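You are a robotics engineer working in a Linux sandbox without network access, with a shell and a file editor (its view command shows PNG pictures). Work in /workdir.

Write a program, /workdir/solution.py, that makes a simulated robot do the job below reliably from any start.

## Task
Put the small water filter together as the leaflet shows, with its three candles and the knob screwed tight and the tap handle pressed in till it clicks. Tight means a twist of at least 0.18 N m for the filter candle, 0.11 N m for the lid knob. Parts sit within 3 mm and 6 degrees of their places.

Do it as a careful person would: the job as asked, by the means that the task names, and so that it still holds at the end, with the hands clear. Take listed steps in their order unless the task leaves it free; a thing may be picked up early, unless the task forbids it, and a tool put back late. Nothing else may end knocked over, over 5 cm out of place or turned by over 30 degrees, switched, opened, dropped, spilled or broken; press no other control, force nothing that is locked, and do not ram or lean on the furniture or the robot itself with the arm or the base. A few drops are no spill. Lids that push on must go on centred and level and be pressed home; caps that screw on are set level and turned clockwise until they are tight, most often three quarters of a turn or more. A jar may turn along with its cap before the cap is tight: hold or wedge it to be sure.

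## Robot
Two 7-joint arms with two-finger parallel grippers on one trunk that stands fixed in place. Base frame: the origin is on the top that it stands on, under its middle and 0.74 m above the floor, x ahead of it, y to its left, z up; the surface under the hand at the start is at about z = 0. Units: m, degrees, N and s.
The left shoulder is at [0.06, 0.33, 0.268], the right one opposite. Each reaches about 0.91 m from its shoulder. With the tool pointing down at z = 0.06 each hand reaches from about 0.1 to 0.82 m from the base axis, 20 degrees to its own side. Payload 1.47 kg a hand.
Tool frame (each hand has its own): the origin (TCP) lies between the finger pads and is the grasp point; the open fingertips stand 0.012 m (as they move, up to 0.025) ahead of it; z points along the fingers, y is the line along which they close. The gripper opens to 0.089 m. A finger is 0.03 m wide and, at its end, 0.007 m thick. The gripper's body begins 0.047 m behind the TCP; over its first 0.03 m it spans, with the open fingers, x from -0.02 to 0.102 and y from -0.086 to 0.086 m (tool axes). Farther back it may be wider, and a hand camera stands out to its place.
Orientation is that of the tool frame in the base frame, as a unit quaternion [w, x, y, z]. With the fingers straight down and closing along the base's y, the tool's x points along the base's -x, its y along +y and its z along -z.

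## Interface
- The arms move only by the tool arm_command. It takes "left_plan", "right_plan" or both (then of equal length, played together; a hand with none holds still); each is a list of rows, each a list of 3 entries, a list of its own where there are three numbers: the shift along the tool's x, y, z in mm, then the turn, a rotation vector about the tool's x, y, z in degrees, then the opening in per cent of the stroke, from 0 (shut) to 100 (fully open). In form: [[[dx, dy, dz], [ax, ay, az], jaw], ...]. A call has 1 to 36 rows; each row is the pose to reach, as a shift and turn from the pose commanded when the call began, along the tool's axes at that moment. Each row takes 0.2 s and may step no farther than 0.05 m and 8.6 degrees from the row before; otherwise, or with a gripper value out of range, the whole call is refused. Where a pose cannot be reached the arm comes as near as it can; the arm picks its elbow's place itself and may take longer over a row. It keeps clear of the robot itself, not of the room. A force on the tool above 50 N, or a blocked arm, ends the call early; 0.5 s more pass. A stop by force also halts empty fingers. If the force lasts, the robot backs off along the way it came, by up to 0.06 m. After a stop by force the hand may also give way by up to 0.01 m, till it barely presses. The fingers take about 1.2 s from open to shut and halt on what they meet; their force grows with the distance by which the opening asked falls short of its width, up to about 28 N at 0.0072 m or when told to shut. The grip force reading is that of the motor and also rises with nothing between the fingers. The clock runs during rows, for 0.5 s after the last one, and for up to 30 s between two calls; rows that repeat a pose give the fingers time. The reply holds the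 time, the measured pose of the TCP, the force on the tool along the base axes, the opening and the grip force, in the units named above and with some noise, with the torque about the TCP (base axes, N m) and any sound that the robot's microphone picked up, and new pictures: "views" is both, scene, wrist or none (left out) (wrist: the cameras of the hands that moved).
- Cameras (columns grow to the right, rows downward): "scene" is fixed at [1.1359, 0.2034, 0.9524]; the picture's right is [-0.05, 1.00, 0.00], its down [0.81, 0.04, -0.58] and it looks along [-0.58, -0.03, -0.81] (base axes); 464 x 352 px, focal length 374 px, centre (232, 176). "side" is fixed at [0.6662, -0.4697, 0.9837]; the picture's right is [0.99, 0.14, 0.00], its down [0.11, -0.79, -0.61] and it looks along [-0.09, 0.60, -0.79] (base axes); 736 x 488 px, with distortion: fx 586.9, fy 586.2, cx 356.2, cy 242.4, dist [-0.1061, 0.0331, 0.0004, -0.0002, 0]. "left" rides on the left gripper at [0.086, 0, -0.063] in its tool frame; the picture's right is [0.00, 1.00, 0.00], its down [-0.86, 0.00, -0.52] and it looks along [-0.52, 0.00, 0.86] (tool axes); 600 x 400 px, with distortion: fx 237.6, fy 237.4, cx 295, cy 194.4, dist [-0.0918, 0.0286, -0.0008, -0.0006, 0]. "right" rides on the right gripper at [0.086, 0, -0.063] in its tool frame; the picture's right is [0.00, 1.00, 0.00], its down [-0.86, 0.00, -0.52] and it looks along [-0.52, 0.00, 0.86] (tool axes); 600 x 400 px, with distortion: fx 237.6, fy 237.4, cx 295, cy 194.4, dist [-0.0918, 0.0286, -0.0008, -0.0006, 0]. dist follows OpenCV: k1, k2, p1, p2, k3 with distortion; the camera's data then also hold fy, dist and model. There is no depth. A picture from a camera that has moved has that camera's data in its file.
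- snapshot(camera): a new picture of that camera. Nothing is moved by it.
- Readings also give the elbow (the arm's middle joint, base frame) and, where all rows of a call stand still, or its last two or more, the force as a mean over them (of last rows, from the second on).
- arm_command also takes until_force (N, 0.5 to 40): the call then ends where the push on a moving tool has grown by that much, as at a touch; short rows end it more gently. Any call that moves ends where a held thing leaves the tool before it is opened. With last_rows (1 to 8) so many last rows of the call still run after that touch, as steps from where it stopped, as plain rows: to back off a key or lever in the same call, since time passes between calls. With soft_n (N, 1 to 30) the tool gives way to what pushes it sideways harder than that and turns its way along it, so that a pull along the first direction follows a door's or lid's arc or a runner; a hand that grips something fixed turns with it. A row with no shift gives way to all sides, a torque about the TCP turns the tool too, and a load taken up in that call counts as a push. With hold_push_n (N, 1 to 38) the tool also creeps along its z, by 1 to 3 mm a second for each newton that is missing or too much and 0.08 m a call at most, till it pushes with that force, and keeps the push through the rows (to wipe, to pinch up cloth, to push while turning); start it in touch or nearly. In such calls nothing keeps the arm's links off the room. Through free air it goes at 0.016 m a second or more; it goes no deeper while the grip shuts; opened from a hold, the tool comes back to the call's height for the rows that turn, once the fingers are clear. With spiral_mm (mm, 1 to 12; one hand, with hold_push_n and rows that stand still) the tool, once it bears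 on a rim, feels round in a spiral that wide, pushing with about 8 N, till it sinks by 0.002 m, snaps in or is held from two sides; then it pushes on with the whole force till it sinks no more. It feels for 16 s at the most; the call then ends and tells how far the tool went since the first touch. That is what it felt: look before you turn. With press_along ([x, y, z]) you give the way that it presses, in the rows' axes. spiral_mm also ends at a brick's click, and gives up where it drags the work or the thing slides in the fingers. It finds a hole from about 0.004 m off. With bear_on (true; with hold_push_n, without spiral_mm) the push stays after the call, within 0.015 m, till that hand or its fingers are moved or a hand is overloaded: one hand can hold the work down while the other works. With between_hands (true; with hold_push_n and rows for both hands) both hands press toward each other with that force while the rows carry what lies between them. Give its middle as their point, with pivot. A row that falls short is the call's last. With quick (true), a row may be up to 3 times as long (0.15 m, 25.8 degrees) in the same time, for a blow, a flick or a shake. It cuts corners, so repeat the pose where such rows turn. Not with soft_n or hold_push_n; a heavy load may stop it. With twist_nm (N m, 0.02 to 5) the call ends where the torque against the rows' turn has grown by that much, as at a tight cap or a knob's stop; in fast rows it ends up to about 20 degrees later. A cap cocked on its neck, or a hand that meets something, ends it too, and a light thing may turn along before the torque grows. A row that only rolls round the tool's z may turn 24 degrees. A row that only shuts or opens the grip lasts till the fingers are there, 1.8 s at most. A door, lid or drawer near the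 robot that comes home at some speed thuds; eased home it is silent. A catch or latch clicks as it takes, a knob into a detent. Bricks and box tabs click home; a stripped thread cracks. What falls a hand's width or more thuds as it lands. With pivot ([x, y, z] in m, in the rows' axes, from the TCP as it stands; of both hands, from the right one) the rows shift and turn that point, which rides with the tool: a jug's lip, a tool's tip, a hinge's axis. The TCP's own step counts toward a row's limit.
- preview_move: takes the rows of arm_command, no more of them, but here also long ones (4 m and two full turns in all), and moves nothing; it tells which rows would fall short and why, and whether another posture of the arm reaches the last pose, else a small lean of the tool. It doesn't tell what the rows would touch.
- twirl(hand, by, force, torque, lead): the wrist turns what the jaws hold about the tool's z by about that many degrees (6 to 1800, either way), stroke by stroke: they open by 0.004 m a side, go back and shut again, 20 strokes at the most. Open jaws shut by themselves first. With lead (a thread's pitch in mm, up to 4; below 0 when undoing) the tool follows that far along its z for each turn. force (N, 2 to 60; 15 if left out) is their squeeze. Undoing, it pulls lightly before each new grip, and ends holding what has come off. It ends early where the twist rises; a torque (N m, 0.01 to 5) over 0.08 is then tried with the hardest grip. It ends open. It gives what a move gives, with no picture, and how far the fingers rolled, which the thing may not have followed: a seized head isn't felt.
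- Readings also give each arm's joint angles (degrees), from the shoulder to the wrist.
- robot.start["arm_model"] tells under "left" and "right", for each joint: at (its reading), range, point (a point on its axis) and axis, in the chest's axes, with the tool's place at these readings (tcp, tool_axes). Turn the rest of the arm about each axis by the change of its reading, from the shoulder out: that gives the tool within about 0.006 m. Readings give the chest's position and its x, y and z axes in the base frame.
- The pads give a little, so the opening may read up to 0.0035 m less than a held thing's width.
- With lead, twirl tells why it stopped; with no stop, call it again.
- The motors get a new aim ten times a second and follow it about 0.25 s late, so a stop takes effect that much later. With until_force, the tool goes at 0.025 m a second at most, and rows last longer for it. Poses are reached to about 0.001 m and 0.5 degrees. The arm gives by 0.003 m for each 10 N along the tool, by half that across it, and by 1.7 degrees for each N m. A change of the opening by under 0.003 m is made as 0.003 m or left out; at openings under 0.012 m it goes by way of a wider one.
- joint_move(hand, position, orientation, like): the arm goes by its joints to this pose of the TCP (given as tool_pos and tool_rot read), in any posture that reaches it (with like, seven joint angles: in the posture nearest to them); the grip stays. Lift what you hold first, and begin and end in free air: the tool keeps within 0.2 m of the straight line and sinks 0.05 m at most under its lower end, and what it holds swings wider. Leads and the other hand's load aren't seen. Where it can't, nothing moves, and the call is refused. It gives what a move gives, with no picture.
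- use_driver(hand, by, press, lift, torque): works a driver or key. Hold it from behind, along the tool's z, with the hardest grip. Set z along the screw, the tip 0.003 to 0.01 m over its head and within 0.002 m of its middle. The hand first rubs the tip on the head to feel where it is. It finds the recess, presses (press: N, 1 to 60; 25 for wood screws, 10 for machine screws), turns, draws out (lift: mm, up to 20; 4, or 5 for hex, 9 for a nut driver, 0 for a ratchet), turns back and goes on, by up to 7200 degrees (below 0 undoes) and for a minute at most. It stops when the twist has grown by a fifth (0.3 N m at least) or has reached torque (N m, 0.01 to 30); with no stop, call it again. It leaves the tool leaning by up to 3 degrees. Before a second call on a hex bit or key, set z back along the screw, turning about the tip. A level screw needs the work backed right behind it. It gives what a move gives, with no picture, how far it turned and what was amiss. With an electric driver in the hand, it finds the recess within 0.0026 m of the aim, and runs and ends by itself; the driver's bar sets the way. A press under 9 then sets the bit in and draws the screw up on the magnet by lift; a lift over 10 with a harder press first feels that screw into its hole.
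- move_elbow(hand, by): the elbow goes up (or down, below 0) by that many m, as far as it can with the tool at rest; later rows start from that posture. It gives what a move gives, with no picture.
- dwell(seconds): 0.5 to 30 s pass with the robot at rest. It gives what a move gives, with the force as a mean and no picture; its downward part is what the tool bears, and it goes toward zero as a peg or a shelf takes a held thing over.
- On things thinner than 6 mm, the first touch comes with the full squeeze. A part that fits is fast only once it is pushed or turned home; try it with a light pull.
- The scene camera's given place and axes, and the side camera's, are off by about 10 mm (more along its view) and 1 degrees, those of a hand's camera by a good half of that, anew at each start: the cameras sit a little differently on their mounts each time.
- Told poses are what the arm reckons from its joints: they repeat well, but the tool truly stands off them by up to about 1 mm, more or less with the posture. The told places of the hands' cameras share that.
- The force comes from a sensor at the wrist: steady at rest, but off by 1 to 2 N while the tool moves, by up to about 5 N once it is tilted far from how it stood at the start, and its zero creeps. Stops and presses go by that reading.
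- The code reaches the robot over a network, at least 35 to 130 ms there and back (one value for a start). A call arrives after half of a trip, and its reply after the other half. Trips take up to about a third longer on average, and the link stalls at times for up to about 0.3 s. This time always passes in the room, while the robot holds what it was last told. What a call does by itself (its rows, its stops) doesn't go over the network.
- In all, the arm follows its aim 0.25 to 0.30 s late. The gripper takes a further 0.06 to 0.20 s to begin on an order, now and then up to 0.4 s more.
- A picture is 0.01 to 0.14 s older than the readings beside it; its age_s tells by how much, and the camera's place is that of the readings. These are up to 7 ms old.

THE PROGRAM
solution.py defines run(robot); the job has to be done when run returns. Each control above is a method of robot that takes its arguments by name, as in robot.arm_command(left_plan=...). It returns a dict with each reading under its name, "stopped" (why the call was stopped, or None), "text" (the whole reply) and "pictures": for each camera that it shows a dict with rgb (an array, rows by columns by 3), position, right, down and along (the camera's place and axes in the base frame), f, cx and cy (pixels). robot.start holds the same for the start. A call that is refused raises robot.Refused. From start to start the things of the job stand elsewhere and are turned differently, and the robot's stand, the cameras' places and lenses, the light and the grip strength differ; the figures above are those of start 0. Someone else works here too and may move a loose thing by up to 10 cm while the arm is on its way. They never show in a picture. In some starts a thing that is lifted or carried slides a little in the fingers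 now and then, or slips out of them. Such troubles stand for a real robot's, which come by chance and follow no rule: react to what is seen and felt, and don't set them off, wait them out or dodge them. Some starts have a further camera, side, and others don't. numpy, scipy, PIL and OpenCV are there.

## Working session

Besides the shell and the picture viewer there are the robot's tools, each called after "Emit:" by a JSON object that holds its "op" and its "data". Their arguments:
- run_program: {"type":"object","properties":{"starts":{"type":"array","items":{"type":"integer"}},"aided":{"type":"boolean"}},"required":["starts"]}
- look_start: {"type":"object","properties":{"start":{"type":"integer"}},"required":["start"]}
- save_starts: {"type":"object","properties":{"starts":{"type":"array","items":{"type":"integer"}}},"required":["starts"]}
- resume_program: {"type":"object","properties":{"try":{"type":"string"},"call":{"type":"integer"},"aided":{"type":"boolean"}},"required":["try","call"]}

Start 0 reads:
time_s: 0.0
left_tool_pos: [0.4684, 0.3432, 0.2802]
left_tool_rot: [-0.001, 0.0, 1.0, -0.001]
left_force: [0.0, 0.2, 0.0]
left_moment: [-0.03, 0.0, 0.0]
left_opening: 0.0888
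left_grasp_force: 0.0
left_joint angles: [-71.9, -29.1, 58.0, 121.0, 25.2, 76.8, 156.4]
left_elbow: [0.066, 0.204, 0.5381]
right_tool_pos: [0.3808, -0.0896, 0.3051]
right_tool_rot: [-0.001, 0.0, 1.0, -0.001]
right_force: [0.1, -0.1, 0.0]
right_moment: [0.02, 0.01, 0.0]
right_opening: 0.0888
right_grasp_force: 0.1
right_joint angles: [45.5, -15.2, -7.6, 119.8, -2.1, 75.4, -141.3]
right_elbow: [0.0459, -0.3539, 0.5641]
chest position: [0.0001, 0.0, 0.268]
chest axes: [[1.0, 0.0002, 0.0], [-0.0002, 1.0, 0.0], [0.0, 0.0, 1.0]]
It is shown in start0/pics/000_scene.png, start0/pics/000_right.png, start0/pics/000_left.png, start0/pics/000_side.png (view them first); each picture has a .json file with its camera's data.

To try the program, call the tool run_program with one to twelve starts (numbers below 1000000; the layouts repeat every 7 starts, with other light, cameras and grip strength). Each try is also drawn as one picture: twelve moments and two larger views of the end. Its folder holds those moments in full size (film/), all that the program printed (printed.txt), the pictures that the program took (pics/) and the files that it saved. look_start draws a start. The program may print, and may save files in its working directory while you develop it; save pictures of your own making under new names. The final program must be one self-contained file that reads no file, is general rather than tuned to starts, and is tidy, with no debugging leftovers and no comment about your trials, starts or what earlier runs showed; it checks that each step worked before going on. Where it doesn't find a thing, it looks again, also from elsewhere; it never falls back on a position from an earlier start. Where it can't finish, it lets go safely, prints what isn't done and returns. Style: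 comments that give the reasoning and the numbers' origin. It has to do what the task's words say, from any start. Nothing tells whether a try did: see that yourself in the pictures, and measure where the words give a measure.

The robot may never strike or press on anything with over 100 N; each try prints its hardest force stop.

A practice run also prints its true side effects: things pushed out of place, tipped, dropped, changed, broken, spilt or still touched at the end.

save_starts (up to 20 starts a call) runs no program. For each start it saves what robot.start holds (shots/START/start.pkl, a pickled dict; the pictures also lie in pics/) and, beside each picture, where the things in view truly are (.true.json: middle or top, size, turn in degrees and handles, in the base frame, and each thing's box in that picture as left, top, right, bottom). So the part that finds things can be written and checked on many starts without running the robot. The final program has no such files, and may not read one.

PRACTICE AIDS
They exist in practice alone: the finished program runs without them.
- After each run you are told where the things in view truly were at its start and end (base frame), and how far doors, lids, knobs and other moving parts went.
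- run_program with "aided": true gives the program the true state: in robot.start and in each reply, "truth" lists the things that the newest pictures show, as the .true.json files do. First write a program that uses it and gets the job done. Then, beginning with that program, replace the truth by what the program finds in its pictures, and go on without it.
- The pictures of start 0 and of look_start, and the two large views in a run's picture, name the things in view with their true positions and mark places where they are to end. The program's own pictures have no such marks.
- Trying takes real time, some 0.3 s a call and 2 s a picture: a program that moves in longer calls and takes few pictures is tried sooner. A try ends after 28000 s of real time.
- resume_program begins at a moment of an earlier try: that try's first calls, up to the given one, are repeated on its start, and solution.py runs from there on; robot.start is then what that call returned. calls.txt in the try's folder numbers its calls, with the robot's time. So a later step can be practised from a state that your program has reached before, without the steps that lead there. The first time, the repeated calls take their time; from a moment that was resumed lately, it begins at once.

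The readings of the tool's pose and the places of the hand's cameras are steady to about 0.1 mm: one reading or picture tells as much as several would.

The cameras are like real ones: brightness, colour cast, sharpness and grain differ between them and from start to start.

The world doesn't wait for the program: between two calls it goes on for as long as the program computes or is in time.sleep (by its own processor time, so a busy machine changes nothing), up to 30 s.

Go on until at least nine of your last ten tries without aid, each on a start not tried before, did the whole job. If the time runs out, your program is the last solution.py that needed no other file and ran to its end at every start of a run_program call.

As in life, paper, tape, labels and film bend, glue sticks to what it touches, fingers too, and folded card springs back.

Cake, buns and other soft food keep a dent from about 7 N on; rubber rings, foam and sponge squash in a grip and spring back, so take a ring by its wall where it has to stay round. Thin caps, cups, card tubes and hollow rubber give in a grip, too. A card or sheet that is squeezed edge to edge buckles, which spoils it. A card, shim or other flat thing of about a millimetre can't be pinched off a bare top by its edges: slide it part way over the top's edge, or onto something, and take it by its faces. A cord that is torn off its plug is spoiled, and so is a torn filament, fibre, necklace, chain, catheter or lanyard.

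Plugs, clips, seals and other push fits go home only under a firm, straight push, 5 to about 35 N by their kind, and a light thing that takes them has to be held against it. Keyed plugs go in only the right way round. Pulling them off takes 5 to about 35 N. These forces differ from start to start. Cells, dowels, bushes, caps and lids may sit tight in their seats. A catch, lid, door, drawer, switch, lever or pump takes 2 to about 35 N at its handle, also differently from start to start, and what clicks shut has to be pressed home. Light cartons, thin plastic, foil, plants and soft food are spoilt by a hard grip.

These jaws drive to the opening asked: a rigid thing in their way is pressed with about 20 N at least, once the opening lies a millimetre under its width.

```bash
cd /workdir; ls -laR . | head -50; cat start0/pics/*.json; nproc; free -g; python3 -V; pip list 2>/dev/null
```

```text
.:
total 16
drwxr-xr-x  4 agent agent 4096 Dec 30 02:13 .
drwxr-xr-x 22 root  root  4096 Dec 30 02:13 ..
drwxr-xr-x  2 agent agent 4096 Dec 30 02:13 pics
drwxr-xr-x  3 agent agent 4096 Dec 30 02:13 start0

./pics:
total 8
drwxr-xr-x 2 agent agent 4096 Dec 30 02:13 .
drwxr-xr-x 4 agent agent 4096 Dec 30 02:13 ..

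./start0:
total 12
drwxr-xr-x 3 agent agent 4096 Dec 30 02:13 .
drwxr-xr-x 4 agent agent 4096 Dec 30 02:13 ..
drwxr-xr-x 2 agent agent 4096 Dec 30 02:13 pics

./start0/pics:
total 1528
drwxr-xr-x 2 agent agent   4096 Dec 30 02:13 .
drwxr-xr-x 3 agent agent   4096 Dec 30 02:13 ..
-rw-r--r-- 1 agent agent    276 Jan  1  1970 000_left.json
-rw-r--r-- 1 agent agent 377449 Jan  1  1970 000_left.png
-rw-r--r-- 1 agent agent    278 Jan  1  1970 000_right.json
-rw-r--r-- 1 agent agent 339258 Jan  1  1970 000_right.png
-rw-r--r-- 1 agent agent    197 Jan  1  1970 000_scene.json
-rw-r--r-- 1 agent agent 294192 Jan  1  1970 000_scene.png
-rw-r--r-- 1 agent agent    273 Jan  1  1970 000_side.json
-rw-r--r-- 1 agent agent 523416 Jan  1  1970 000_side.png
{"position": [0.3818, 0.3445, 0.3428], "right": [0.0007, 1.0, -0.0019], "down": [0.8559, 0.0003, 0.5172], "along": [0.5172, -0.0021, -0.8559], "f": 237.6, "cx": 295.0, "cy": 194.4, "fy": 237.4, "dist": [-0.0918, 0.0286, -0.0008, -0.0006, 0], "model": "radial", "age_s": 0.046}{"position": [0.2964, -0.0886, 0.3688], "right": [-0.0005, 1.0, -0.0022], "down": [0.8564, 0.0016, 0.5164], "along": [0.5164, -0.0016, -0.8564], "f": 237.6, "cx": 295.0, "cy": 194.4, "fy": 237.4, "dist": [-0.0918, 0.0286, -0.0008, -0.0006, 0], "model": "radial", "age_s": 0.036}{"position": [1.1359, 0.2034, 0.9524], "right": [-0.0509, 0.9987, 0.0], "down": [0.8109, 0.0413, -0.5838], "along": [-0.583, -0.0297, -0.8119], "f": 374.1, "cx": 232.0, "cy": 176.0, "age_s": 0.084}{"position": [0.6662, -0.4697, 0.9837], "right": [0.99, 0.1412, 0.0], "down": [0.112, -0.7853, -0.6089], "along": [-0.086, 0.6028, -0.7933], "f": 586.9, "cx": 356.2, "cy": 242.4, "fy": 586.2, "dist": [-0.1061, 0.0331, 0.0004, -0.0002, 0], "model": "radial", "age_s": 0.092}2
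               total        used        free      shared  buff/cache   available
Mem:               3           0           3           0           0           3
Swap:              0           0           0
Python 3.13.15
```

View /workdir/start0/pics/000_scene.png

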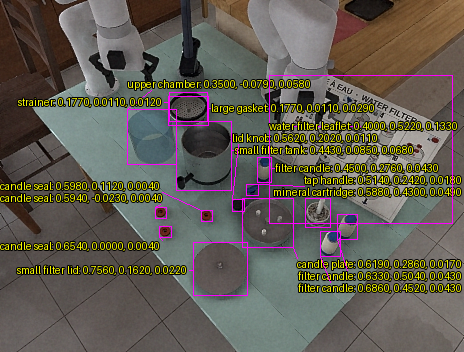

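View /workdir/start0/pics/000_right.png

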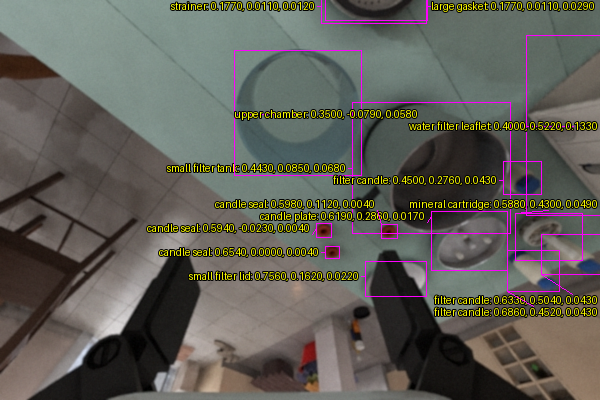

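View /workdir/start0/pics/000_left.png

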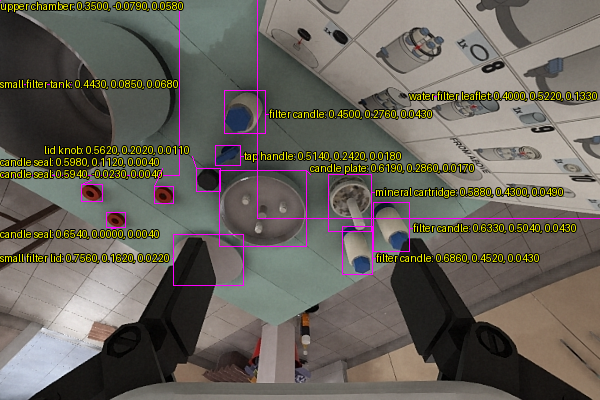

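View /workdir/start0/pics/000_side.png

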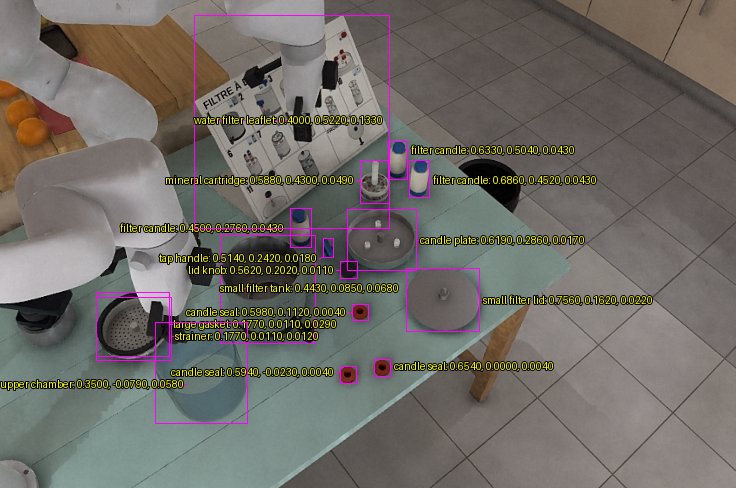

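Emit:
{"op": "save_starts", "data": {"starts": [0,1,2,3,4,5,6,7,8,9,10,11,12,13,14,15,16,17,18,19]}}

```text
shots/0: start.pkl, pics/000_scene.true.json, pics/000_right.true.json, pics/000_left.true.json, pics/000_side.true.json
shots/1: start.pkl, pics/000_scene.true.json, pics/000_right.true.json, pics/000_left.true.json, pics/000_side.true.json
shots/2: start.pkl, pics/000_scene.true.json, pics/000_right.true.json, pics/000_left.true.json, pics/000_side.true.json
shots/3: start.pkl, pics/000_scene.true.json, pics/000_right.true.json, pics/000_left.true.json, pics/000_side.true.json
shots/4: start.pkl, pics/000_scene.true.json, pics/000_right.true.json, pics/000_left.true.json, pics/000_side.true.json
shots/5: start.pkl, pics/000_scene.true.json, pics/000_right.true.json, pics/000_left.true.json, pics/000_side.true.json
shots/6: start.pkl, pics/000_scene.true.json, pics/000_right.true.json, pics/000_left.true.json, pics/000_side.true.json
shots/7: start.pkl, pics/000_scene.true.json, pics/000_right.true.json, pics/000_left.true.json, pics/000_side.true.json
shots/8: start.pkl, pics/000_scene.true.json, pics/000_right.true.json, pics/000_left.true.json, pics/000_side.true.json
shots/9: start.pkl, pics/000_scene.true.json, pics/000_right.true.json, pics/000_left.true.json, pics/000_side.true.json
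shots/10: start.pkl, pics/000_scene.true.json, pics/000_right.true.json, pics/000_left.true.json, pics/000_side.true.json
shots/11: start.pkl, pics/000_scene.true.json, pics/000_right.true.json, pics/000_left.true.json, pics/000_side.true.json
shots/12: start.pkl, pics/000_scene.true.json, pics/000_right.true.json, pics/000_left.true.json, pics/000_side.true.json
shots/13: start.pkl, pics/000_scene.true.json, pics/000_right.true.json, pics/000_left.true.json, pics/000_side.true.json
shots/14: start.pkl, pics/000_scene.true.json, pics/000_right.true.json, pics/000_left.true.json, pics/000_side.true.json
shots/15: start.pkl, pics/000_scene.true.json, pics/000_right.true.json, pics/000_left.true.json, pics/000_side.true.json
shots/16: start.pkl, pics/000_scene.true.json, pics/000_right.true.json, pics/000_left.true.json, pics/000_side.true.json
shots/17: start.pkl, pics/000_scene.true.json, pics/000_right.true.json, pics/000_left.true.json, pics/000_side.true.json
shots/18: start.pkl, pics/000_scene.true.json, pics/000_right.true.json, pics/000_left.true.json, pics/000_side.true.json
shots/19: start.pkl, pics/000_scene.true.json, pics/000_right.true.json, pics/000_left.true.json, pics/000_side.true.json
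```

```bash
cd /workdir; ls -R shots/0; cat shots/0/pics/000_scene.true.json; python3 -c "
import pickle
d=pickle.load(open('shots/0/start.pkl','rb'))
for k,v in d.items():
    if k=='pictures':
        for c,p in v.items(): print(c,{a:(b if a!='rgb' else b.shape) for a,b in p.items()})
    else: print(k,v)
"
```

```text
shots/0:
pics
start.pkl

shots/0/pics:
000_left.json
000_left.png
000_left.true.json
000_right.json
000_right.png
000_right.true.json
000_scene.json
000_scene.png
000_scene.true.json
000_side.json
000_side.png
000_side.true.json
{"time_s": 0.0, "things": [{"name": "small filter tank", "centre": [0.443, 0.085, 0.068], "size": [0.144, 0.202, 0.135], "yaw": 53.0, "tilt": 0, "foot_top_z": [0.0, 0.135], "box": [176, 121, 231, 190]}, {"name": "mineral cartridge", "centre": [0.588, 0.43, 0.049], "size": [0.064, 0.064, 0.097], "yaw": 140.0, "tilt": 0, "foot_top_z": [0.0, 0.097], "box": [305, 198, 330, 227]}, {"name": "candle plate", "centre": [0.619, 0.286, 0.017], "size": [0.144, 0.144, 0.034], "yaw": 135.0, "tilt": 0, "foot_top_z": [0.0, 0.034], "box": [242, 198, 293, 247]}, {"name": "candle seal", "centre": [0.594, -0.023, 0.004], "size": [0.03, 0.029, 0.008], "yaw": 19.0, "tilt": 0, "foot_top_z": [0.0, 0.008], "box": [155, 207, 166, 218]}, {"name": "candle seal", "centre": [0.598, 0.112, 0.004], "size": [0.03, 0.029, 0.008], "yaw": -60.0, "tilt": 0, "foot_top_z": [0.0, 0.008], "box": [201, 210, 212, 221]}, {"name": "candle seal", "centre": [0.654, 0.0, 0.004], "size": [0.03, 0.029, 0.008], "yaw": 139.0, "tilt": 0, "foot_top_z": [0.0, 0.008], "box": [159, 226, 171, 237]}, {"name": "large gasket", "centre": [0.177, 0.011, 0.029], "size": [0.134, 0.134, 0.009], "yaw": -53.0, "tilt": 0, "foot_top_z": [0.024, 0.033], "box": [169, 92, 207, 121]}, {"name": "upper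 chamber", "centre": [0.35, -0.079, 0.058], "size": [0.135, 0.135, 0.115], "yaw": -53.0, "tilt": 0, "foot_top_z": [0.0, 0.115], "box": [127, 109, 176, 164]}, {"name": "strainer", "centre": [0.177, 0.011, 0.012], "size": [0.14, 0.14, 0.024], "yaw": -53.0, "tilt": 0, "foot_top_z": [0.0, 0.024], "box": [168, 96, 208, 125]}, {"name": "small filter lid", "centre": [0.756, 0.162, 0.022], "size": [0.144, 0.144, 0.044], "yaw": -137.0, "tilt": 0, "foot_top_z": [0.0, 0.044], "box": [193, 242, 247, 295]}, {"name": "tap handle", "centre": [0.514, 0.242, 0.018], "size": [0.038, 0.022, 0.036], "yaw": -60.0, "tilt": 0, "foot_top_z": [0.0, 0.036], "box": [246, 184, 258, 195]}, {"name": "filter candle", "centre": [0.633, 0.504, 0.043], "size": [0.04, 0.039, 0.086], "yaw": 162.0, "tilt": 0, "foot_top_z": [0.0, 0.086], "box": [337, 214, 357, 239]}, {"name": "filter candle", "centre": [0.686, 0.452, 0.043], "size": [0.04, 0.039, 0.086], "yaw": 159.0, "tilt": 0, "foot_top_z": [0.0, 0.086], "box": [320, 231, 340, 256]}, {"name": "filter candle", "centre": [0.45, 0.276, 0.043], "size": [0.04, 0.039, 0.086], "yaw": -55.0, "tilt": 0, "foot_top_z": [0.0, 0.086], "box": [257, 157, 271, 182]}, {"name": "lid knob", "centre": [0.562, 0.202, 0.011], "size": [0.034, 0.034, 0.022], "yaw": -45.0, "tilt": 0, "foot_top_z": [0.0, 0.022], "box": [232, 199, 244, 211]}, {"name": "water filter leaflet", "centre": [0.4, 0.522, 0.133], "size": [0.42, 0.193, 0.265], "yaw": 55.0, "tilt": 0, "foot_top_z": [0.0, 0.265], "box": [269, 75, 452, 223]}]}stopped None
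text time_s: 0.0
left_tool_pos: [0.4684, 0.3432, 0.2802]
left_tool_rot: [-0.001, 0.0, 1.0, -0.001]
left_force: [0.0, 0.2, 0.0]
left_moment: [-0.03, 0.0, 0.0]
left_opening: 0.0888
left_grasp_force: 0.0
left_joint angles: [-71.9, -29.1, 58.0, 121.0, 25.2, 76.8, 156.4]
left_elbow: [0.066, 0.204, 0.5381]
right_tool_pos: [0.3808, -0.0896, 0.3051]
right_tool_rot: [-0.001, 0.0, 1.0, -0.001]
right_force: [0.1, -0.1, 0.0]
right_moment: [0.02, 0.01, 0.0]
right_opening: 0.0888
right_grasp_force: 0.1
right_joint angles: [45.5, -15.2, -7.6, 119.8, -2.1, 75.4, -141.3]
right_elbow: [0.0459, -0.3539, 0.5641]
chest position: [0.0001, 0.0, 0.268]
chest axes: [[1.0, 0.0002, 0.0], [-0.0002, 1.0, 0.0], [0.0, 0.0, 1.0]]
time_s 0.0
left_tool_pos [0.4684, 0.3432, 0.2802]
left_tool_rot [-0.001, 0.0, 1.0, -0.001]
left_force [0.0, 0.2, 0.0]
left_moment [-0.03, 0.0, 0.0]
left_opening 0.0888
left_grasp_force 0.0
left_joint angles [-71.9, -29.1, 58.0, 121.0, 25.2, 76.8, 156.4]
left_elbow [0.066, 0.204, 0.5381]
right_tool_pos [0.3808, -0.0896, 0.3051]
right_tool_rot [-0.001, 0.0, 1.0, -0.001]
right_force [0.1, -0.1, 0.0]
right_moment [0.02, 0.01, 0.0]
right_opening 0.0888
right_grasp_force 0.1
right_joint angles [45.5, -15.2, -7.6, 119.8, -2.1, 75.4, -141.3]
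right_elbow [0.0459, -0.3539, 0.5641]
chest position [0.0001, 0.0, 0.268]
chest axes [[1.0, 0.0002, 0.0], [-0.0002, 1.0, 0.0], [0.0, 0.0, 1.0]]
scene {'position': array([1.1359, 0.2034, 0.9524]), 'right': array([-0.0509,  0.9987,  0.    ]), 'down': array([ 0.8109,  0.0413, -0.5838]), 'along': array([-0.583 , -0.0297, -0.8119]), 'f': 374.1, 'cx': 232.0, 'cy': 176.0, 'age_s': 0.084, 'rgb': (352, 464, 3)}
right {'position': array([ 0.2964, -0.0886,  0.3688]), 'right': array([-5.0e-04,  1.0e+00, -2.2e-03]), 'down': array([0.8564, 0.0016, 0.5164]), 'along': array([ 0.5164, -0.0016, -0.8564]), 'f': 237.6, 'cx': 295.0, 'cy': 194.4, 'fy': 237.4, 'dist': array([-0.0918,  0.0286, -0.0008, -0.0006,  0.    ]), 'model': 'radial', 'age_s': 0.036, 'rgb': (400, 600, 3)}
left {'position': array([0.3818, 0.3445, 0.3428]), 'right': array([ 7.0e-04,  1.0e+00, -1.9e-03]), 'down': array([8.559e-01, 3.000e-04, 5.172e-01]), 'along': array([ 0.5172, -0.0021, -0.8559]), 'f': 237.6, 'cx': 295.0, 'cy': 194.4, 'fy': 237.4, 'dist': array([-0.0918,  0.0286, -0.0008, -0.0006,  0.    ]), 'model': 'radial', 'age_s': 0.046, 'rgb': (400, 600, 3)}
side {'position': array([ 0.6662, -0.4697,  0.9837]), 'right': array([0.99  , 0.1412, 0.    ]), 'down': array([ 0.112 , -0.7853, -0.6089]), 'along': array([-0.086 ,  0.6028, -0.7933]), 'f': 586.9, 'cx': 356.2, 'cy': 242.4, 'fy': 586.2, 'dist': array([-0.1061,  0.0331,  0.0004, -0.0002,  0.    ]), 'model': 'radial', 'age_s': 0.092, 'rgb': (488, 736, 3)}
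arm_model {'left': {'at': [-71.88, -29.11, 58.04, 121.03, 25.18, 76.81, 156.39], 'range': [[-175.0, 175.0], [-116.0, 118.0], [-175.0, 175.0], [-3.0, 181.0], [-175.0, 175.0], [-95.0, 178.0], [-175.0, 175.0]], 'point': [[0.06, 0.33, 0.0], [0.06, 0.33, 0.0], [0.0157, 0.1945, 0.256], [0.0656, 0.2038, 0.2696], [0.399, 0.3133, 0.2592], [0.399, 0.3133, 0.2592], [0.4686, 0.3435, 0.162]], 'axis': [[0.0, 0.0, -1.0], [-0.9504, 0.311, 0.0], [0.1513, 0.4623, -0.8737], [-0.2726, 0.8691, 0.4127], [-0.8922, -0.3889, 0.2298], [-0.3999, 0.9165, -0.0015], [0.001, 0.002, 1.0]], 'slides': [False, False, False, False, False, False, False], 'tcp': [0.4685, 0.3432, 0.0122], 'tool_axes': [[-1.0, 0.0005, 0.001], [0.0005, 1.0, -0.002], [-0.001, -0.002, -1.0]]}, 'right': {'at': [45.5, -15.17, -7.59, 119.78, -2.08, 75.44, -141.32], 'range': [[-175.0, 175.0], [-116.0, 118.0], [-175.0, 175.0], [-3.0, 181.0], [-175.0, 175.0], [-95.0, 178.0], [-175.0, 175.0]], 'point': [[0.06, -0.33, 0.0], [0.06, -0.33, 0.0], [0.0063, -0.3847, 0.2828], [0.0464, -0.3537, 0.2964], [0.3221, -0.1365, 0.2842], [0.3221, -0.1365, 0.2842], [0.3812, -0.0892, 0.187]], 'axis': [[0.0, 0.0, 1.0], [-0.7132, 0.7009, 0.0], [-0.1834, -0.1866, 0.9652], [-0.6176, 0.7857, 0.0346], [0.7549, 0.6046, -0.2543], [-0.6253, 0.7804, -0.0006], [-0.002, -0.0024, -1.0]], 'slides': [False, False, False, False, False, False, False], 'tcp': [0.3809, -0.0896, 0.0372], 'tool_axes': [[-1.0, -0.0004, 0.002], [-0.0004, 1.0, -0.0024], [-0.002, -0.0024, -1.0]]}}
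```

```bash
cd /workdir; mkdir -p tmp; python3 -c "
import cv2, numpy as np
ims=[cv2.resize(cv2.imread(f'shots/{i}/pics/000_scene.png'),(580,440),interpolation=cv2.INTER_CUBIC) for i in range(9)]
cv2.imwrite('tmp/a.png',np.vstack([np.hstack(ims[i*3:i*3+3]) for i in range(3)]))
import pickle
for i in range(20):
    d=pickle.load(open(f'shots/{i}/start.pkl','rb'))
    print(i,d['left_tool_pos'],d['right_tool_pos'],{c:(p['rgb'].shape[:2],p['f']) for c,p in d['pictures'].items()}, d['pictures']['scene']['position'], d['chest position'])
"
```

```text
0 [0.4684, 0.3432, 0.2802] [0.3808, -0.0896, 0.3051] {'scene': ((352, 464), 374.1), 'right': ((400, 600), 237.6), 'left': ((400, 600), 237.6), 'side': ((488, 736), 586.9)} [1.1359 0.2034 0.9524] [0.0001, 0.0, 0.268]
1 [0.2858, 0.6612, 0.3448] [0.3771, -0.1033, 0.3023] {'scene': ((352, 464), 335.8), 'right': ((400, 600), 237.6), 'left': ((400, 600), 237.6), 'side': ((488, 736), 604.9)} [1.1386 0.3558 0.9012] [0.0, -0.0001, 0.2679]
2 [0.463, 0.4259, 0.2935] [0.4915, -0.088, 0.3385] {'scene': ((352, 464), 385.7), 'right': ((400, 600), 237.6), 'left': ((400, 600), 237.6), 'side': ((488, 736), 604.9)} [1.0421 0.4197 0.9204] [-0.0, -0.0001, 0.2679]
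3 [0.3965, 0.3456, 0.3625] [0.4549, -0.0858, 0.2742] {'scene': ((352, 464), 409.2), 'right': ((400, 600), 237.6), 'left': ((400, 600), 237.6), 'side': ((488, 736), 604.9)} [1.1207 0.602  0.7461] [-0.0002, -0.0001, 0.2681]
4 [0.3652, 0.2845, 0.3539] [0.3799, -0.0954, 0.3057] {'scene': ((352, 464), 391.2), 'right': ((400, 600), 237.6), 'left': ((400, 600), 237.6), 'side': ((488, 736), 553.9)} [1.0778 0.4859 0.897 ] [-0.0001, 0.0, 0.2681]
5 [0.4074, 0.2865, 0.271] [0.5533, -0.0808, 0.2739] {'scene': ((352, 464), 372.7), 'right': ((400, 600), 237.6), 'left': ((400, 600), 237.6), 'side': ((488, 736), 604.9)} [1.0818 0.1547 0.934 ] [-0.0, 0.0001, 0.268]
6 [0.3615, 0.2891, 0.3586] [0.5009, -0.0587, 0.271] {'scene': ((352, 464), 394.4), 'right': ((400, 600), 237.6), 'left': ((400, 600), 237.6), 'side': ((488, 736), 532.6)} [1.1913 0.274  0.879 ] [0.0, -0.0001, 0.2682]
7 [0.3791, 0.2655, 0.3102] [0.3852, -0.0717, 0.3521] {'scene': ((352, 464), 396.2), 'right': ((400, 600), 237.6), 'left': ((400, 600), 237.6), 'side': ((488, 736), 588.3)} [1.1102 0.3353 0.9382] [0.0, 0.0, 0.2681]
8 [0.3705, 0.2775, 0.3004] [0.4471, -0.1182, 0.2881] {'scene': ((352, 464), 357.2), 'right': ((400, 600), 237.6), 'left': ((400, 600), 237.6), 'side': ((488, 736), 604.9)} [1.0464 0.3724 0.9009] [-0.0001, 0.0, 0.268]
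9 [0.4085, 0.3632, 0.3215] [0.389, -0.0433, 0.2903] {'scene': ((352, 464), 407.7), 'right': ((400, 600), 237.6), 'left': ((400, 600), 237.6), 'side': ((488, 736), 604.9)} [ 0.5725 -0.6443  0.766 ] [0.0001, -0.0001, 0.268]
10 [0.4767, 0.4324, 0.2643] [0.3893, -0.0397, 0.3281] {'scene': ((352, 464), 411.7), 'right': ((400, 600), 237.6), 'left': ((400, 600), 237.6), 'side': ((488, 736), 604.9)} [1.151  0.2903 0.8964] [0.0001, 0.0, 0.2681]
11 [0.3933, 0.3614, 0.2753] [0.3826, -0.083, 0.3721] {'scene': ((352, 464), 379.0), 'right': ((400, 600), 237.6), 'left': ((400, 600), 237.6), 'side': ((488, 736), 604.9)} [1.1821 0.4332 0.8388] [-0.0, 0.0002, 0.2679]
12 [0.3662, 0.3335, 0.3714] [0.5256, -0.0345, 0.3233] {'scene': ((352, 464), 365.1), 'right': ((400, 600), 237.6), 'left': ((400, 600), 237.6), 'side': ((488, 736), 604.9)} [1.0379 0.4094 0.8997] [-0.0002, 0.0002, 0.268]
13 [0.4788, 0.3262, 0.3152] [0.4983, -0.0923, 0.3036] {'scene': ((352, 464), 402.9), 'right': ((400, 600), 237.6), 'left': ((400, 600), 237.6), 'side': ((488, 736), 604.9)} [1.1173 0.181  0.9655] [0.0, -0.0001, 0.2679]
14 [0.3813, 0.2622, 0.3245] [0.3904, -0.0334, 0.3168] {'scene': ((352, 464), 390.6), 'right': ((400, 600), 237.6), 'left': ((400, 600), 237.6), 'side': ((488, 736), 604.9)} [1.1589 0.464  0.8371] [-0.0001, -0.0, 0.2679]
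15 [0.3571, 0.2947, 0.3577] [0.3772, -0.1069, 0.3309] {'scene': ((352, 464), 362.3), 'right': ((400, 600), 237.6), 'left': ((400, 600), 237.6), 'side': ((488, 736), 498.0)} [1.0708 0.4609 0.837 ] [0.0001, 0.0, 0.2679]
16 [0.3477, 0.3057, 0.3743] [0.3853, -0.0709, 0.3697] {'scene': ((352, 464), 366.0), 'right': ((400, 600), 237.6), 'left': ((400, 600), 237.6), 'side': ((488, 736), 604.9)} [1.0955 0.1932 0.9477] [-0.0001, 0.0001, 0.2682]
17 [0.3693, 0.279, 0.3718] [0.3842, -0.0725, 0.2912] {'scene': ((352, 464), 443.6), 'right': ((400, 600), 237.6), 'left': ((400, 600), 237.6), 'side': ((488, 736), 574.9)} [ 0.5932 -0.6478  0.7665] [-0.0, 0.0001, 0.268]
18 [0.3337, 0.2056, 0.3734] [0.3908, -0.0312, 0.3225] {'scene': ((352, 464), 483.6), 'right': ((400, 600), 237.6), 'left': ((400, 600), 237.6), 'side': ((488, 736), 587.4)} [1.2993 0.3865 1.2395] [0.0001, -0.0, 0.2681]
19 [0.3773, 0.269, 0.3351] [0.3863, -0.0652, 0.3458] {'scene': ((352, 464), 396.0), 'right': ((400, 600), 237.6), 'left': ((400, 600), 237.6), 'side': ((488, 736), 604.9)} [1.155  0.1291 0.8771] [0.0001, -0.0, 0.268]
```

View /workdir/tmp/a.png

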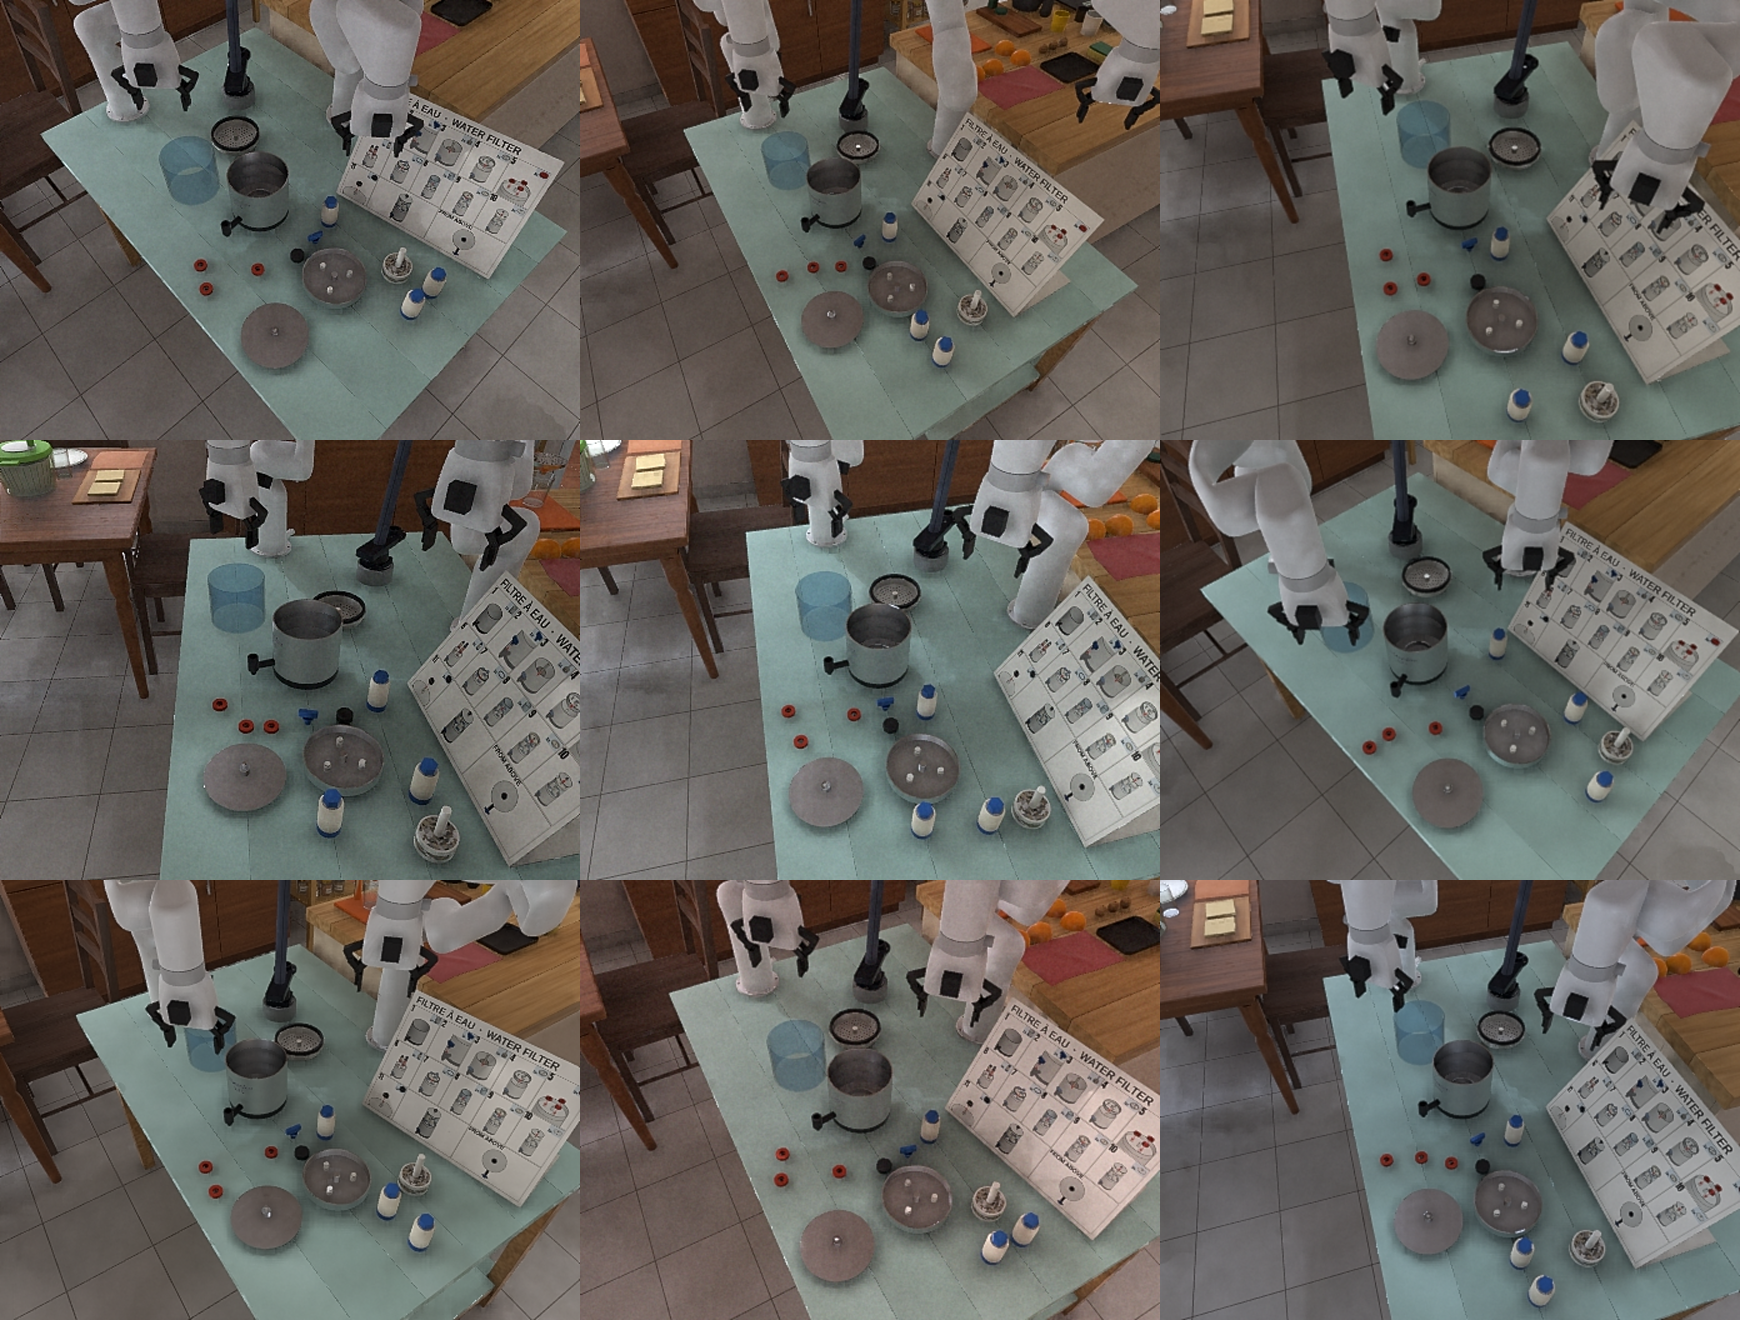

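```bash
cd /workdir; python3 -c "
import json,collections
T=collections.defaultdict(list)
for i in range(20):
    seen={}
    for c in ['scene','side','left','right']:
        for t in json.load(open(f'shots/{i}/pics/000_{c}.true.json'))['things']:
            seen[(t['name'],tuple(t['centre']))]=t
    for (n,c),t in sorted(seen.items()):
        T[n].append((i,c,t['yaw'],t['size'],t['foot_top_z']))
for n,v in T.items():
    print(n, v[0][3], v[0][4])
    by=collections.defaultdict(list)
    for i,c,y,s,f in v: by[i].append('(%.3f,%.3f) %4d'%(c[0],c[1],y))
    for i in list(by)[:15]: print('   ',i,' | '.join(by[i]))
"
```

```text
candle plate [0.144, 0.144, 0.034] [0.0, 0.034]
    0 (0.619,0.286)  135
    1 (0.619,0.286)  135
    2 (0.619,0.286)  135
    3 (0.603,0.306)  134
    4 (0.617,0.307)  135
    5 (0.619,0.286)  135
    6 (0.583,0.251)  135
    7 (0.619,0.286)  135
    8 (0.619,0.286)  135
    9 (0.619,0.286)  135
    10 (0.603,0.306)  134
    11 (0.617,0.307)  135
    12 (0.619,0.286)  135
    13 (0.583,0.251)  135
    14 (0.619,0.286)  135
candle seal [0.03, 0.029, 0.008] [0.0, 0.008]
    0 (0.594,-0.023)   19 | (0.598,0.112)  -60 | (0.654,0.000)  139
    1 (0.584,0.133)  -44 | (0.604,0.065)  164 | (0.648,-0.002)   18
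    2 (0.602,-0.013)  -25 | (0.612,0.095)  125 | (0.667,0.045)   41
    3 (0.616,0.149)  -45 | (0.637,0.030)   25 | (0.647,0.111)  134
    4 (0.575,0.116)  -38 | (0.645,-0.010)   67 | (0.692,0.061)  134
    5 (0.598,0.110)  -32 | (0.614,0.008)   43 | (0.647,-0.031)  116
    6 (0.532,0.097)  -82 | (0.602,-0.034)   20 | (0.658,0.006)  130
    7 (0.594,-0.023)   19 | (0.598,0.112)  -60 | (0.654,0.000)  139
    8 (0.583,0.133)  -44 | (0.604,0.065)  164 | (0.648,-0.002)   18
    9 (0.602,-0.013)  -25 | (0.612,0.095)  125 | (0.667,0.045)   41
    10 (0.616,0.149)  -45 | (0.637,0.030)   25 | (0.647,0.111)  134
    11 (0.575,0.116)  -38 | (0.645,-0.010)   67 | (0.692,0.061)  134
    12 (0.598,0.110)  -32 | (0.614,0.008)   43 | (0.647,-0.031)  116
    13 (0.532,0.097)  -82 | (0.602,-0.034)   20 | (0.658,0.006)  130
    14 (0.594,-0.023)   19 | (0.598,0.112)  -60 | (0.654,0.000)  139
filter candle [0.04, 0.039, 0.086] [0.0, 0.086]
    0 (0.450,0.276)  -55 | (0.633,0.504)  162 | (0.686,0.452)  159
    1 (0.455,0.230)  -42 | (0.712,0.356)  112 | (0.759,0.415)  119
    2 (0.466,0.204)  -74 | (0.606,0.437)  122 | (0.756,0.392)  128
    3 (0.431,0.273)  -35 | (0.570,0.446)  156 | (0.721,0.360)  161
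    4 (0.485,0.245)  -74 | (0.646,0.461)  153 | (0.719,0.362)  139
    5 (0.386,0.255)  -78 | (0.561,0.418)  160 | (0.738,0.442)  130
    6 (0.449,0.208)  -35 | (0.632,0.362)  127 | (0.688,0.428)  139
    7 (0.450,0.276)  -55 | (0.633,0.504)  162 | (0.686,0.452)  159
    8 (0.455,0.230)  -42 | (0.712,0.356)  112 | (0.759,0.415)  119
    9 (0.466,0.204)  -74 | (0.606,0.437)  122 | (0.756,0.392)  128
    10 (0.431,0.273)  -35 | (0.570,0.446)  156 | (0.721,0.360)  161
    11 (0.485,0.245)  -74 | (0.646,0.461)  153 | (0.719,0.362)  139
    12 (0.387,0.255)  -78 | (0.561,0.418)  160 | (0.738,0.442)  130
    13 (0.449,0.208)  -35 | (0.632,0.362)  127 | (0.688,0.428)  139
    14 (0.450,0.276)  -55 | (0.633,0.504)  162 | (0.686,0.452)  159
large gasket [0.134, 0.134, 0.009] [0.024, 0.033]
    0 (0.177,0.011)  -53
    1 (0.137,0.055)  -43
    2 (0.163,0.091)  -18
    3 (0.221,0.029)  -25
    4 (0.198,-0.004)  -25
    5 (0.137,0.069)  -30
    6 (0.147,0.087)  -43
    7 (0.177,0.011)  -53
    8 (0.137,0.055)  -43
    9 (0.163,0.091)  -18
    10 (0.221,0.029)  -25
    11 (0.198,-0.004)  -25
    12 (0.137,0.069)  -30
    13 (0.147,0.087)  -43
    14 (0.177,0.011)  -53
lid knob [0.034, 0.034, 0.022] [0.0, 0.022]
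    0 (0.562,0.202)  -45
    1 (0.562,0.202)  -45
    2 (0.562,0.202)  -45
    3 (0.508,0.246)  -55
    4 (0.562,0.202)  -45
    5 (0.562,0.202)  -45
    6 (0.527,0.166)  -45
    7 (0.562,0.202)  -45
    8 (0.562,0.202)  -45
    9 (0.562,0.202)  -45
    10 (0.508,0.246)  -55
    11 (0.562,0.202)  -45
    12 (0.562,0.202)  -45
    13 (0.527,0.166)  -45
    14 (0.562,0.202)  -45
mineral cartridge [0.064, 0.064, 0.097] [0.0, 0.097]
    0 (0.588,0.430)  140
    1 (0.633,0.467)  148
    2 (0.671,0.512)  157
    3 (0.640,0.508)  141
    4 (0.584,0.518)  130
    5 (0.644,0.496)  159
    6 (0.551,0.414)  148
    7 (0.588,0.430)  140
    8 (0.633,0.467)  148
    9 (0.671,0.512)  157
    10 (0.640,0.508)  141
    11 (0.584,0.518)  130
    12 (0.644,0.495)  159
    13 (0.551,0.414)  148
    14 (0.588,0.430)  140
small filter lid [0.144, 0.144, 0.044] [0.0, 0.044]
    0 (0.756,0.162) -137
    1 (0.729,0.157) -135
    2 (0.748,0.156) -136
    3 (0.736,0.191) -130
    4 (0.755,0.172) -149
    5 (0.743,0.141) -135
    6 (0.696,0.125) -131
    7 (0.756,0.162) -137
    8 (0.729,0.157) -135
    9 (0.748,0.156) -136
    10 (0.736,0.191) -130
    11 (0.755,0.172) -149
    12 (0.743,0.140) -135
    13 (0.696,0.125) -131
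    14 (0.756,0.162) -137
small filter tank [0.144, 0.202, 0.135] [0.0, 0.135]
    0 (0.443,0.085)   53
    1 (0.424,0.050)   65
    2 (0.418,0.039)   50
    3 (0.457,0.075)   57
    4 (0.446,0.065)   51
    5 (0.440,0.051)   68
    6 (0.396,0.016)   70
    7 (0.443,0.085)   53
    8 (0.424,0.050)   65
    9 (0.418,0.039)   50
    10 (0.457,0.075)   57
    11 (0.446,0.065)   51
    12 (0.440,0.051)   68
    13 (0.396,0.016)   70
    14 (0.443,0.085)   53
strainer [0.14, 0.14, 0.024] [0.0, 0.024]
    0 (0.177,0.011)  -53
    1 (0.137,0.055)  -43
    2 (0.163,0.091)  -18
    3 (0.221,0.029)  -25
    4 (0.198,-0.004)  -25
    5 (0.137,0.069)  -30
    6 (0.147,0.087)  -43
    7 (0.177,0.011)  -53
    8 (0.137,0.055)  -43
    9 (0.163,0.091)  -18
    10 (0.221,0.029)  -25
    11 (0.198,-0.004)  -25
    12 (0.137,0.069)  -30
    13 (0.147,0.087)  -43
    14 (0.177,0.011)  -53
tap handle [0.038, 0.022, 0.036] [0.0, 0.036]
    0 (0.514,0.242)  -60
    1 (0.508,0.162)  -30
    2 (0.492,0.141)  -34
    3 (0.561,0.195)  -59
    4 (0.524,0.165)  -45
    5 (0.515,0.169)  -58
    6 (0.475,0.136)  -49
    7 (0.514,0.242)  -60
    8 (0.508,0.162)  -30
    9 (0.492,0.141)  -34
    10 (0.561,0.195)  -59
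    11 (0.524,0.165)  -45
    12 (0.515,0.169)  -58
    13 (0.475,0.136)  -49
    14 (0.514,0.242)  -60
upper chamber [0.135, 0.135, 0.115] [0.0, 0.115]
    0 (0.350,-0.079)  -53
    1 (0.296,-0.120)  -11
    2 (0.274,-0.117)  -38
    3 (0.386,-0.156)  -55
    4 (0.371,-0.105)  -46
    5 (0.325,-0.125)  -49
    6 (0.235,-0.134)  -45
    7 (0.350,-0.079)  -53
    8 (0.296,-0.120)  -11
    9 (0.274,-0.117)  -38
    10 (0.386,-0.156)  -55
    11 (0.371,-0.105)  -46
    12 (0.325,-0.125)  -49
    13 (0.235,-0.134)  -45
    14 (0.350,-0.079)  -53
water filter leaflet [0.42, 0.193, 0.265] [0.0, 0.265]
    0 (0.400,0.522)   55
    1 (0.405,0.482)   46
    2 (0.383,0.479)   51
    3 (0.395,0.513)   50
    4 (0.379,0.543)   46
    5 (0.402,0.496)   42
    6 (0.371,0.510)   57
    7 (0.400,0.522)   55
    8 (0.405,0.482)   46
    9 (0.383,0.479)   51
    10 (0.395,0.513)   50
    11 (0.379,0.543)   46
    12 (0.402,0.496)   42
    13 (0.371,0.510)   57
    14 (0.400,0.522)   55
```

Emit:
{"op": "look_start", "data": {"start": 3}}

```text
time_s: 0.0
left_tool_pos: [0.3965, 0.3456, 0.3625]
left_tool_rot: [0.0, 0.0, 1.0, 0.0]
left_force: [0.0, -0.1, 0.0]
left_moment: [0.02, 0.0, -0.01]
left_opening: 0.0888
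left_grasp_force: 0.0
left_joint angles: [-43.4, -32.2, 28.9, 119.9, 14.9, 89.1, 161.4]
left_elbow: [-0.008, 0.231, 0.541]
right_tool_pos: [0.4549, -0.0858, 0.2742]
right_tool_rot: [0.001, 0.0, 1.0, 0.0]
right_force: [0.1, 0.0, 0.0]
right_moment: [0.01, 0.01, 0.0]
right_opening: 0.0888
right_grasp_force: 0.1
right_joint angles: [25.9, -2.6, 5.7, 112.2, 0.3, 70.3, -148.5]
right_elbow: [0.0929, -0.308, 0.563]
chest position: [-0.0002, -0.0001, 0.2681]
chest axes: [[1.0, 0.0002, 0.0], [-0.0002, 1.0, 0.0], [0.0, 0.0, 1.0]]
pictures: runs/002_start3/pics/000_scene.png, runs/002_start3/pics/000_right.png, runs/002_start3/pics/000_left.png, runs/002_start3/pics/000_side.png
```

View /workdir/runs/002_start3/pics/000_side.png

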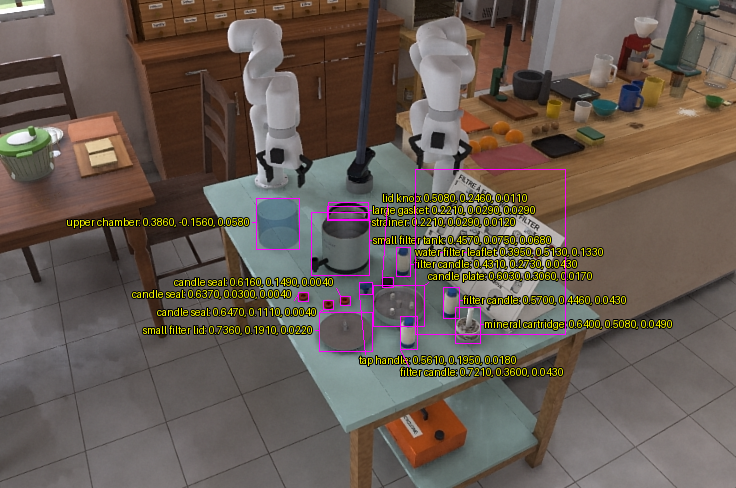

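```bash
cd /workdir; python3 -c "
import cv2, numpy as np
ims=[cv2.imread(f'shots/{i}/pics/000_side.png') for i in [1,2,4,5,15,18]]
cv2.imwrite('tmp/a.png',np.vstack([np.hstack(ims[i*2:i*2+2]) for i in range(3)]))
"
```

```text
(no output)
```

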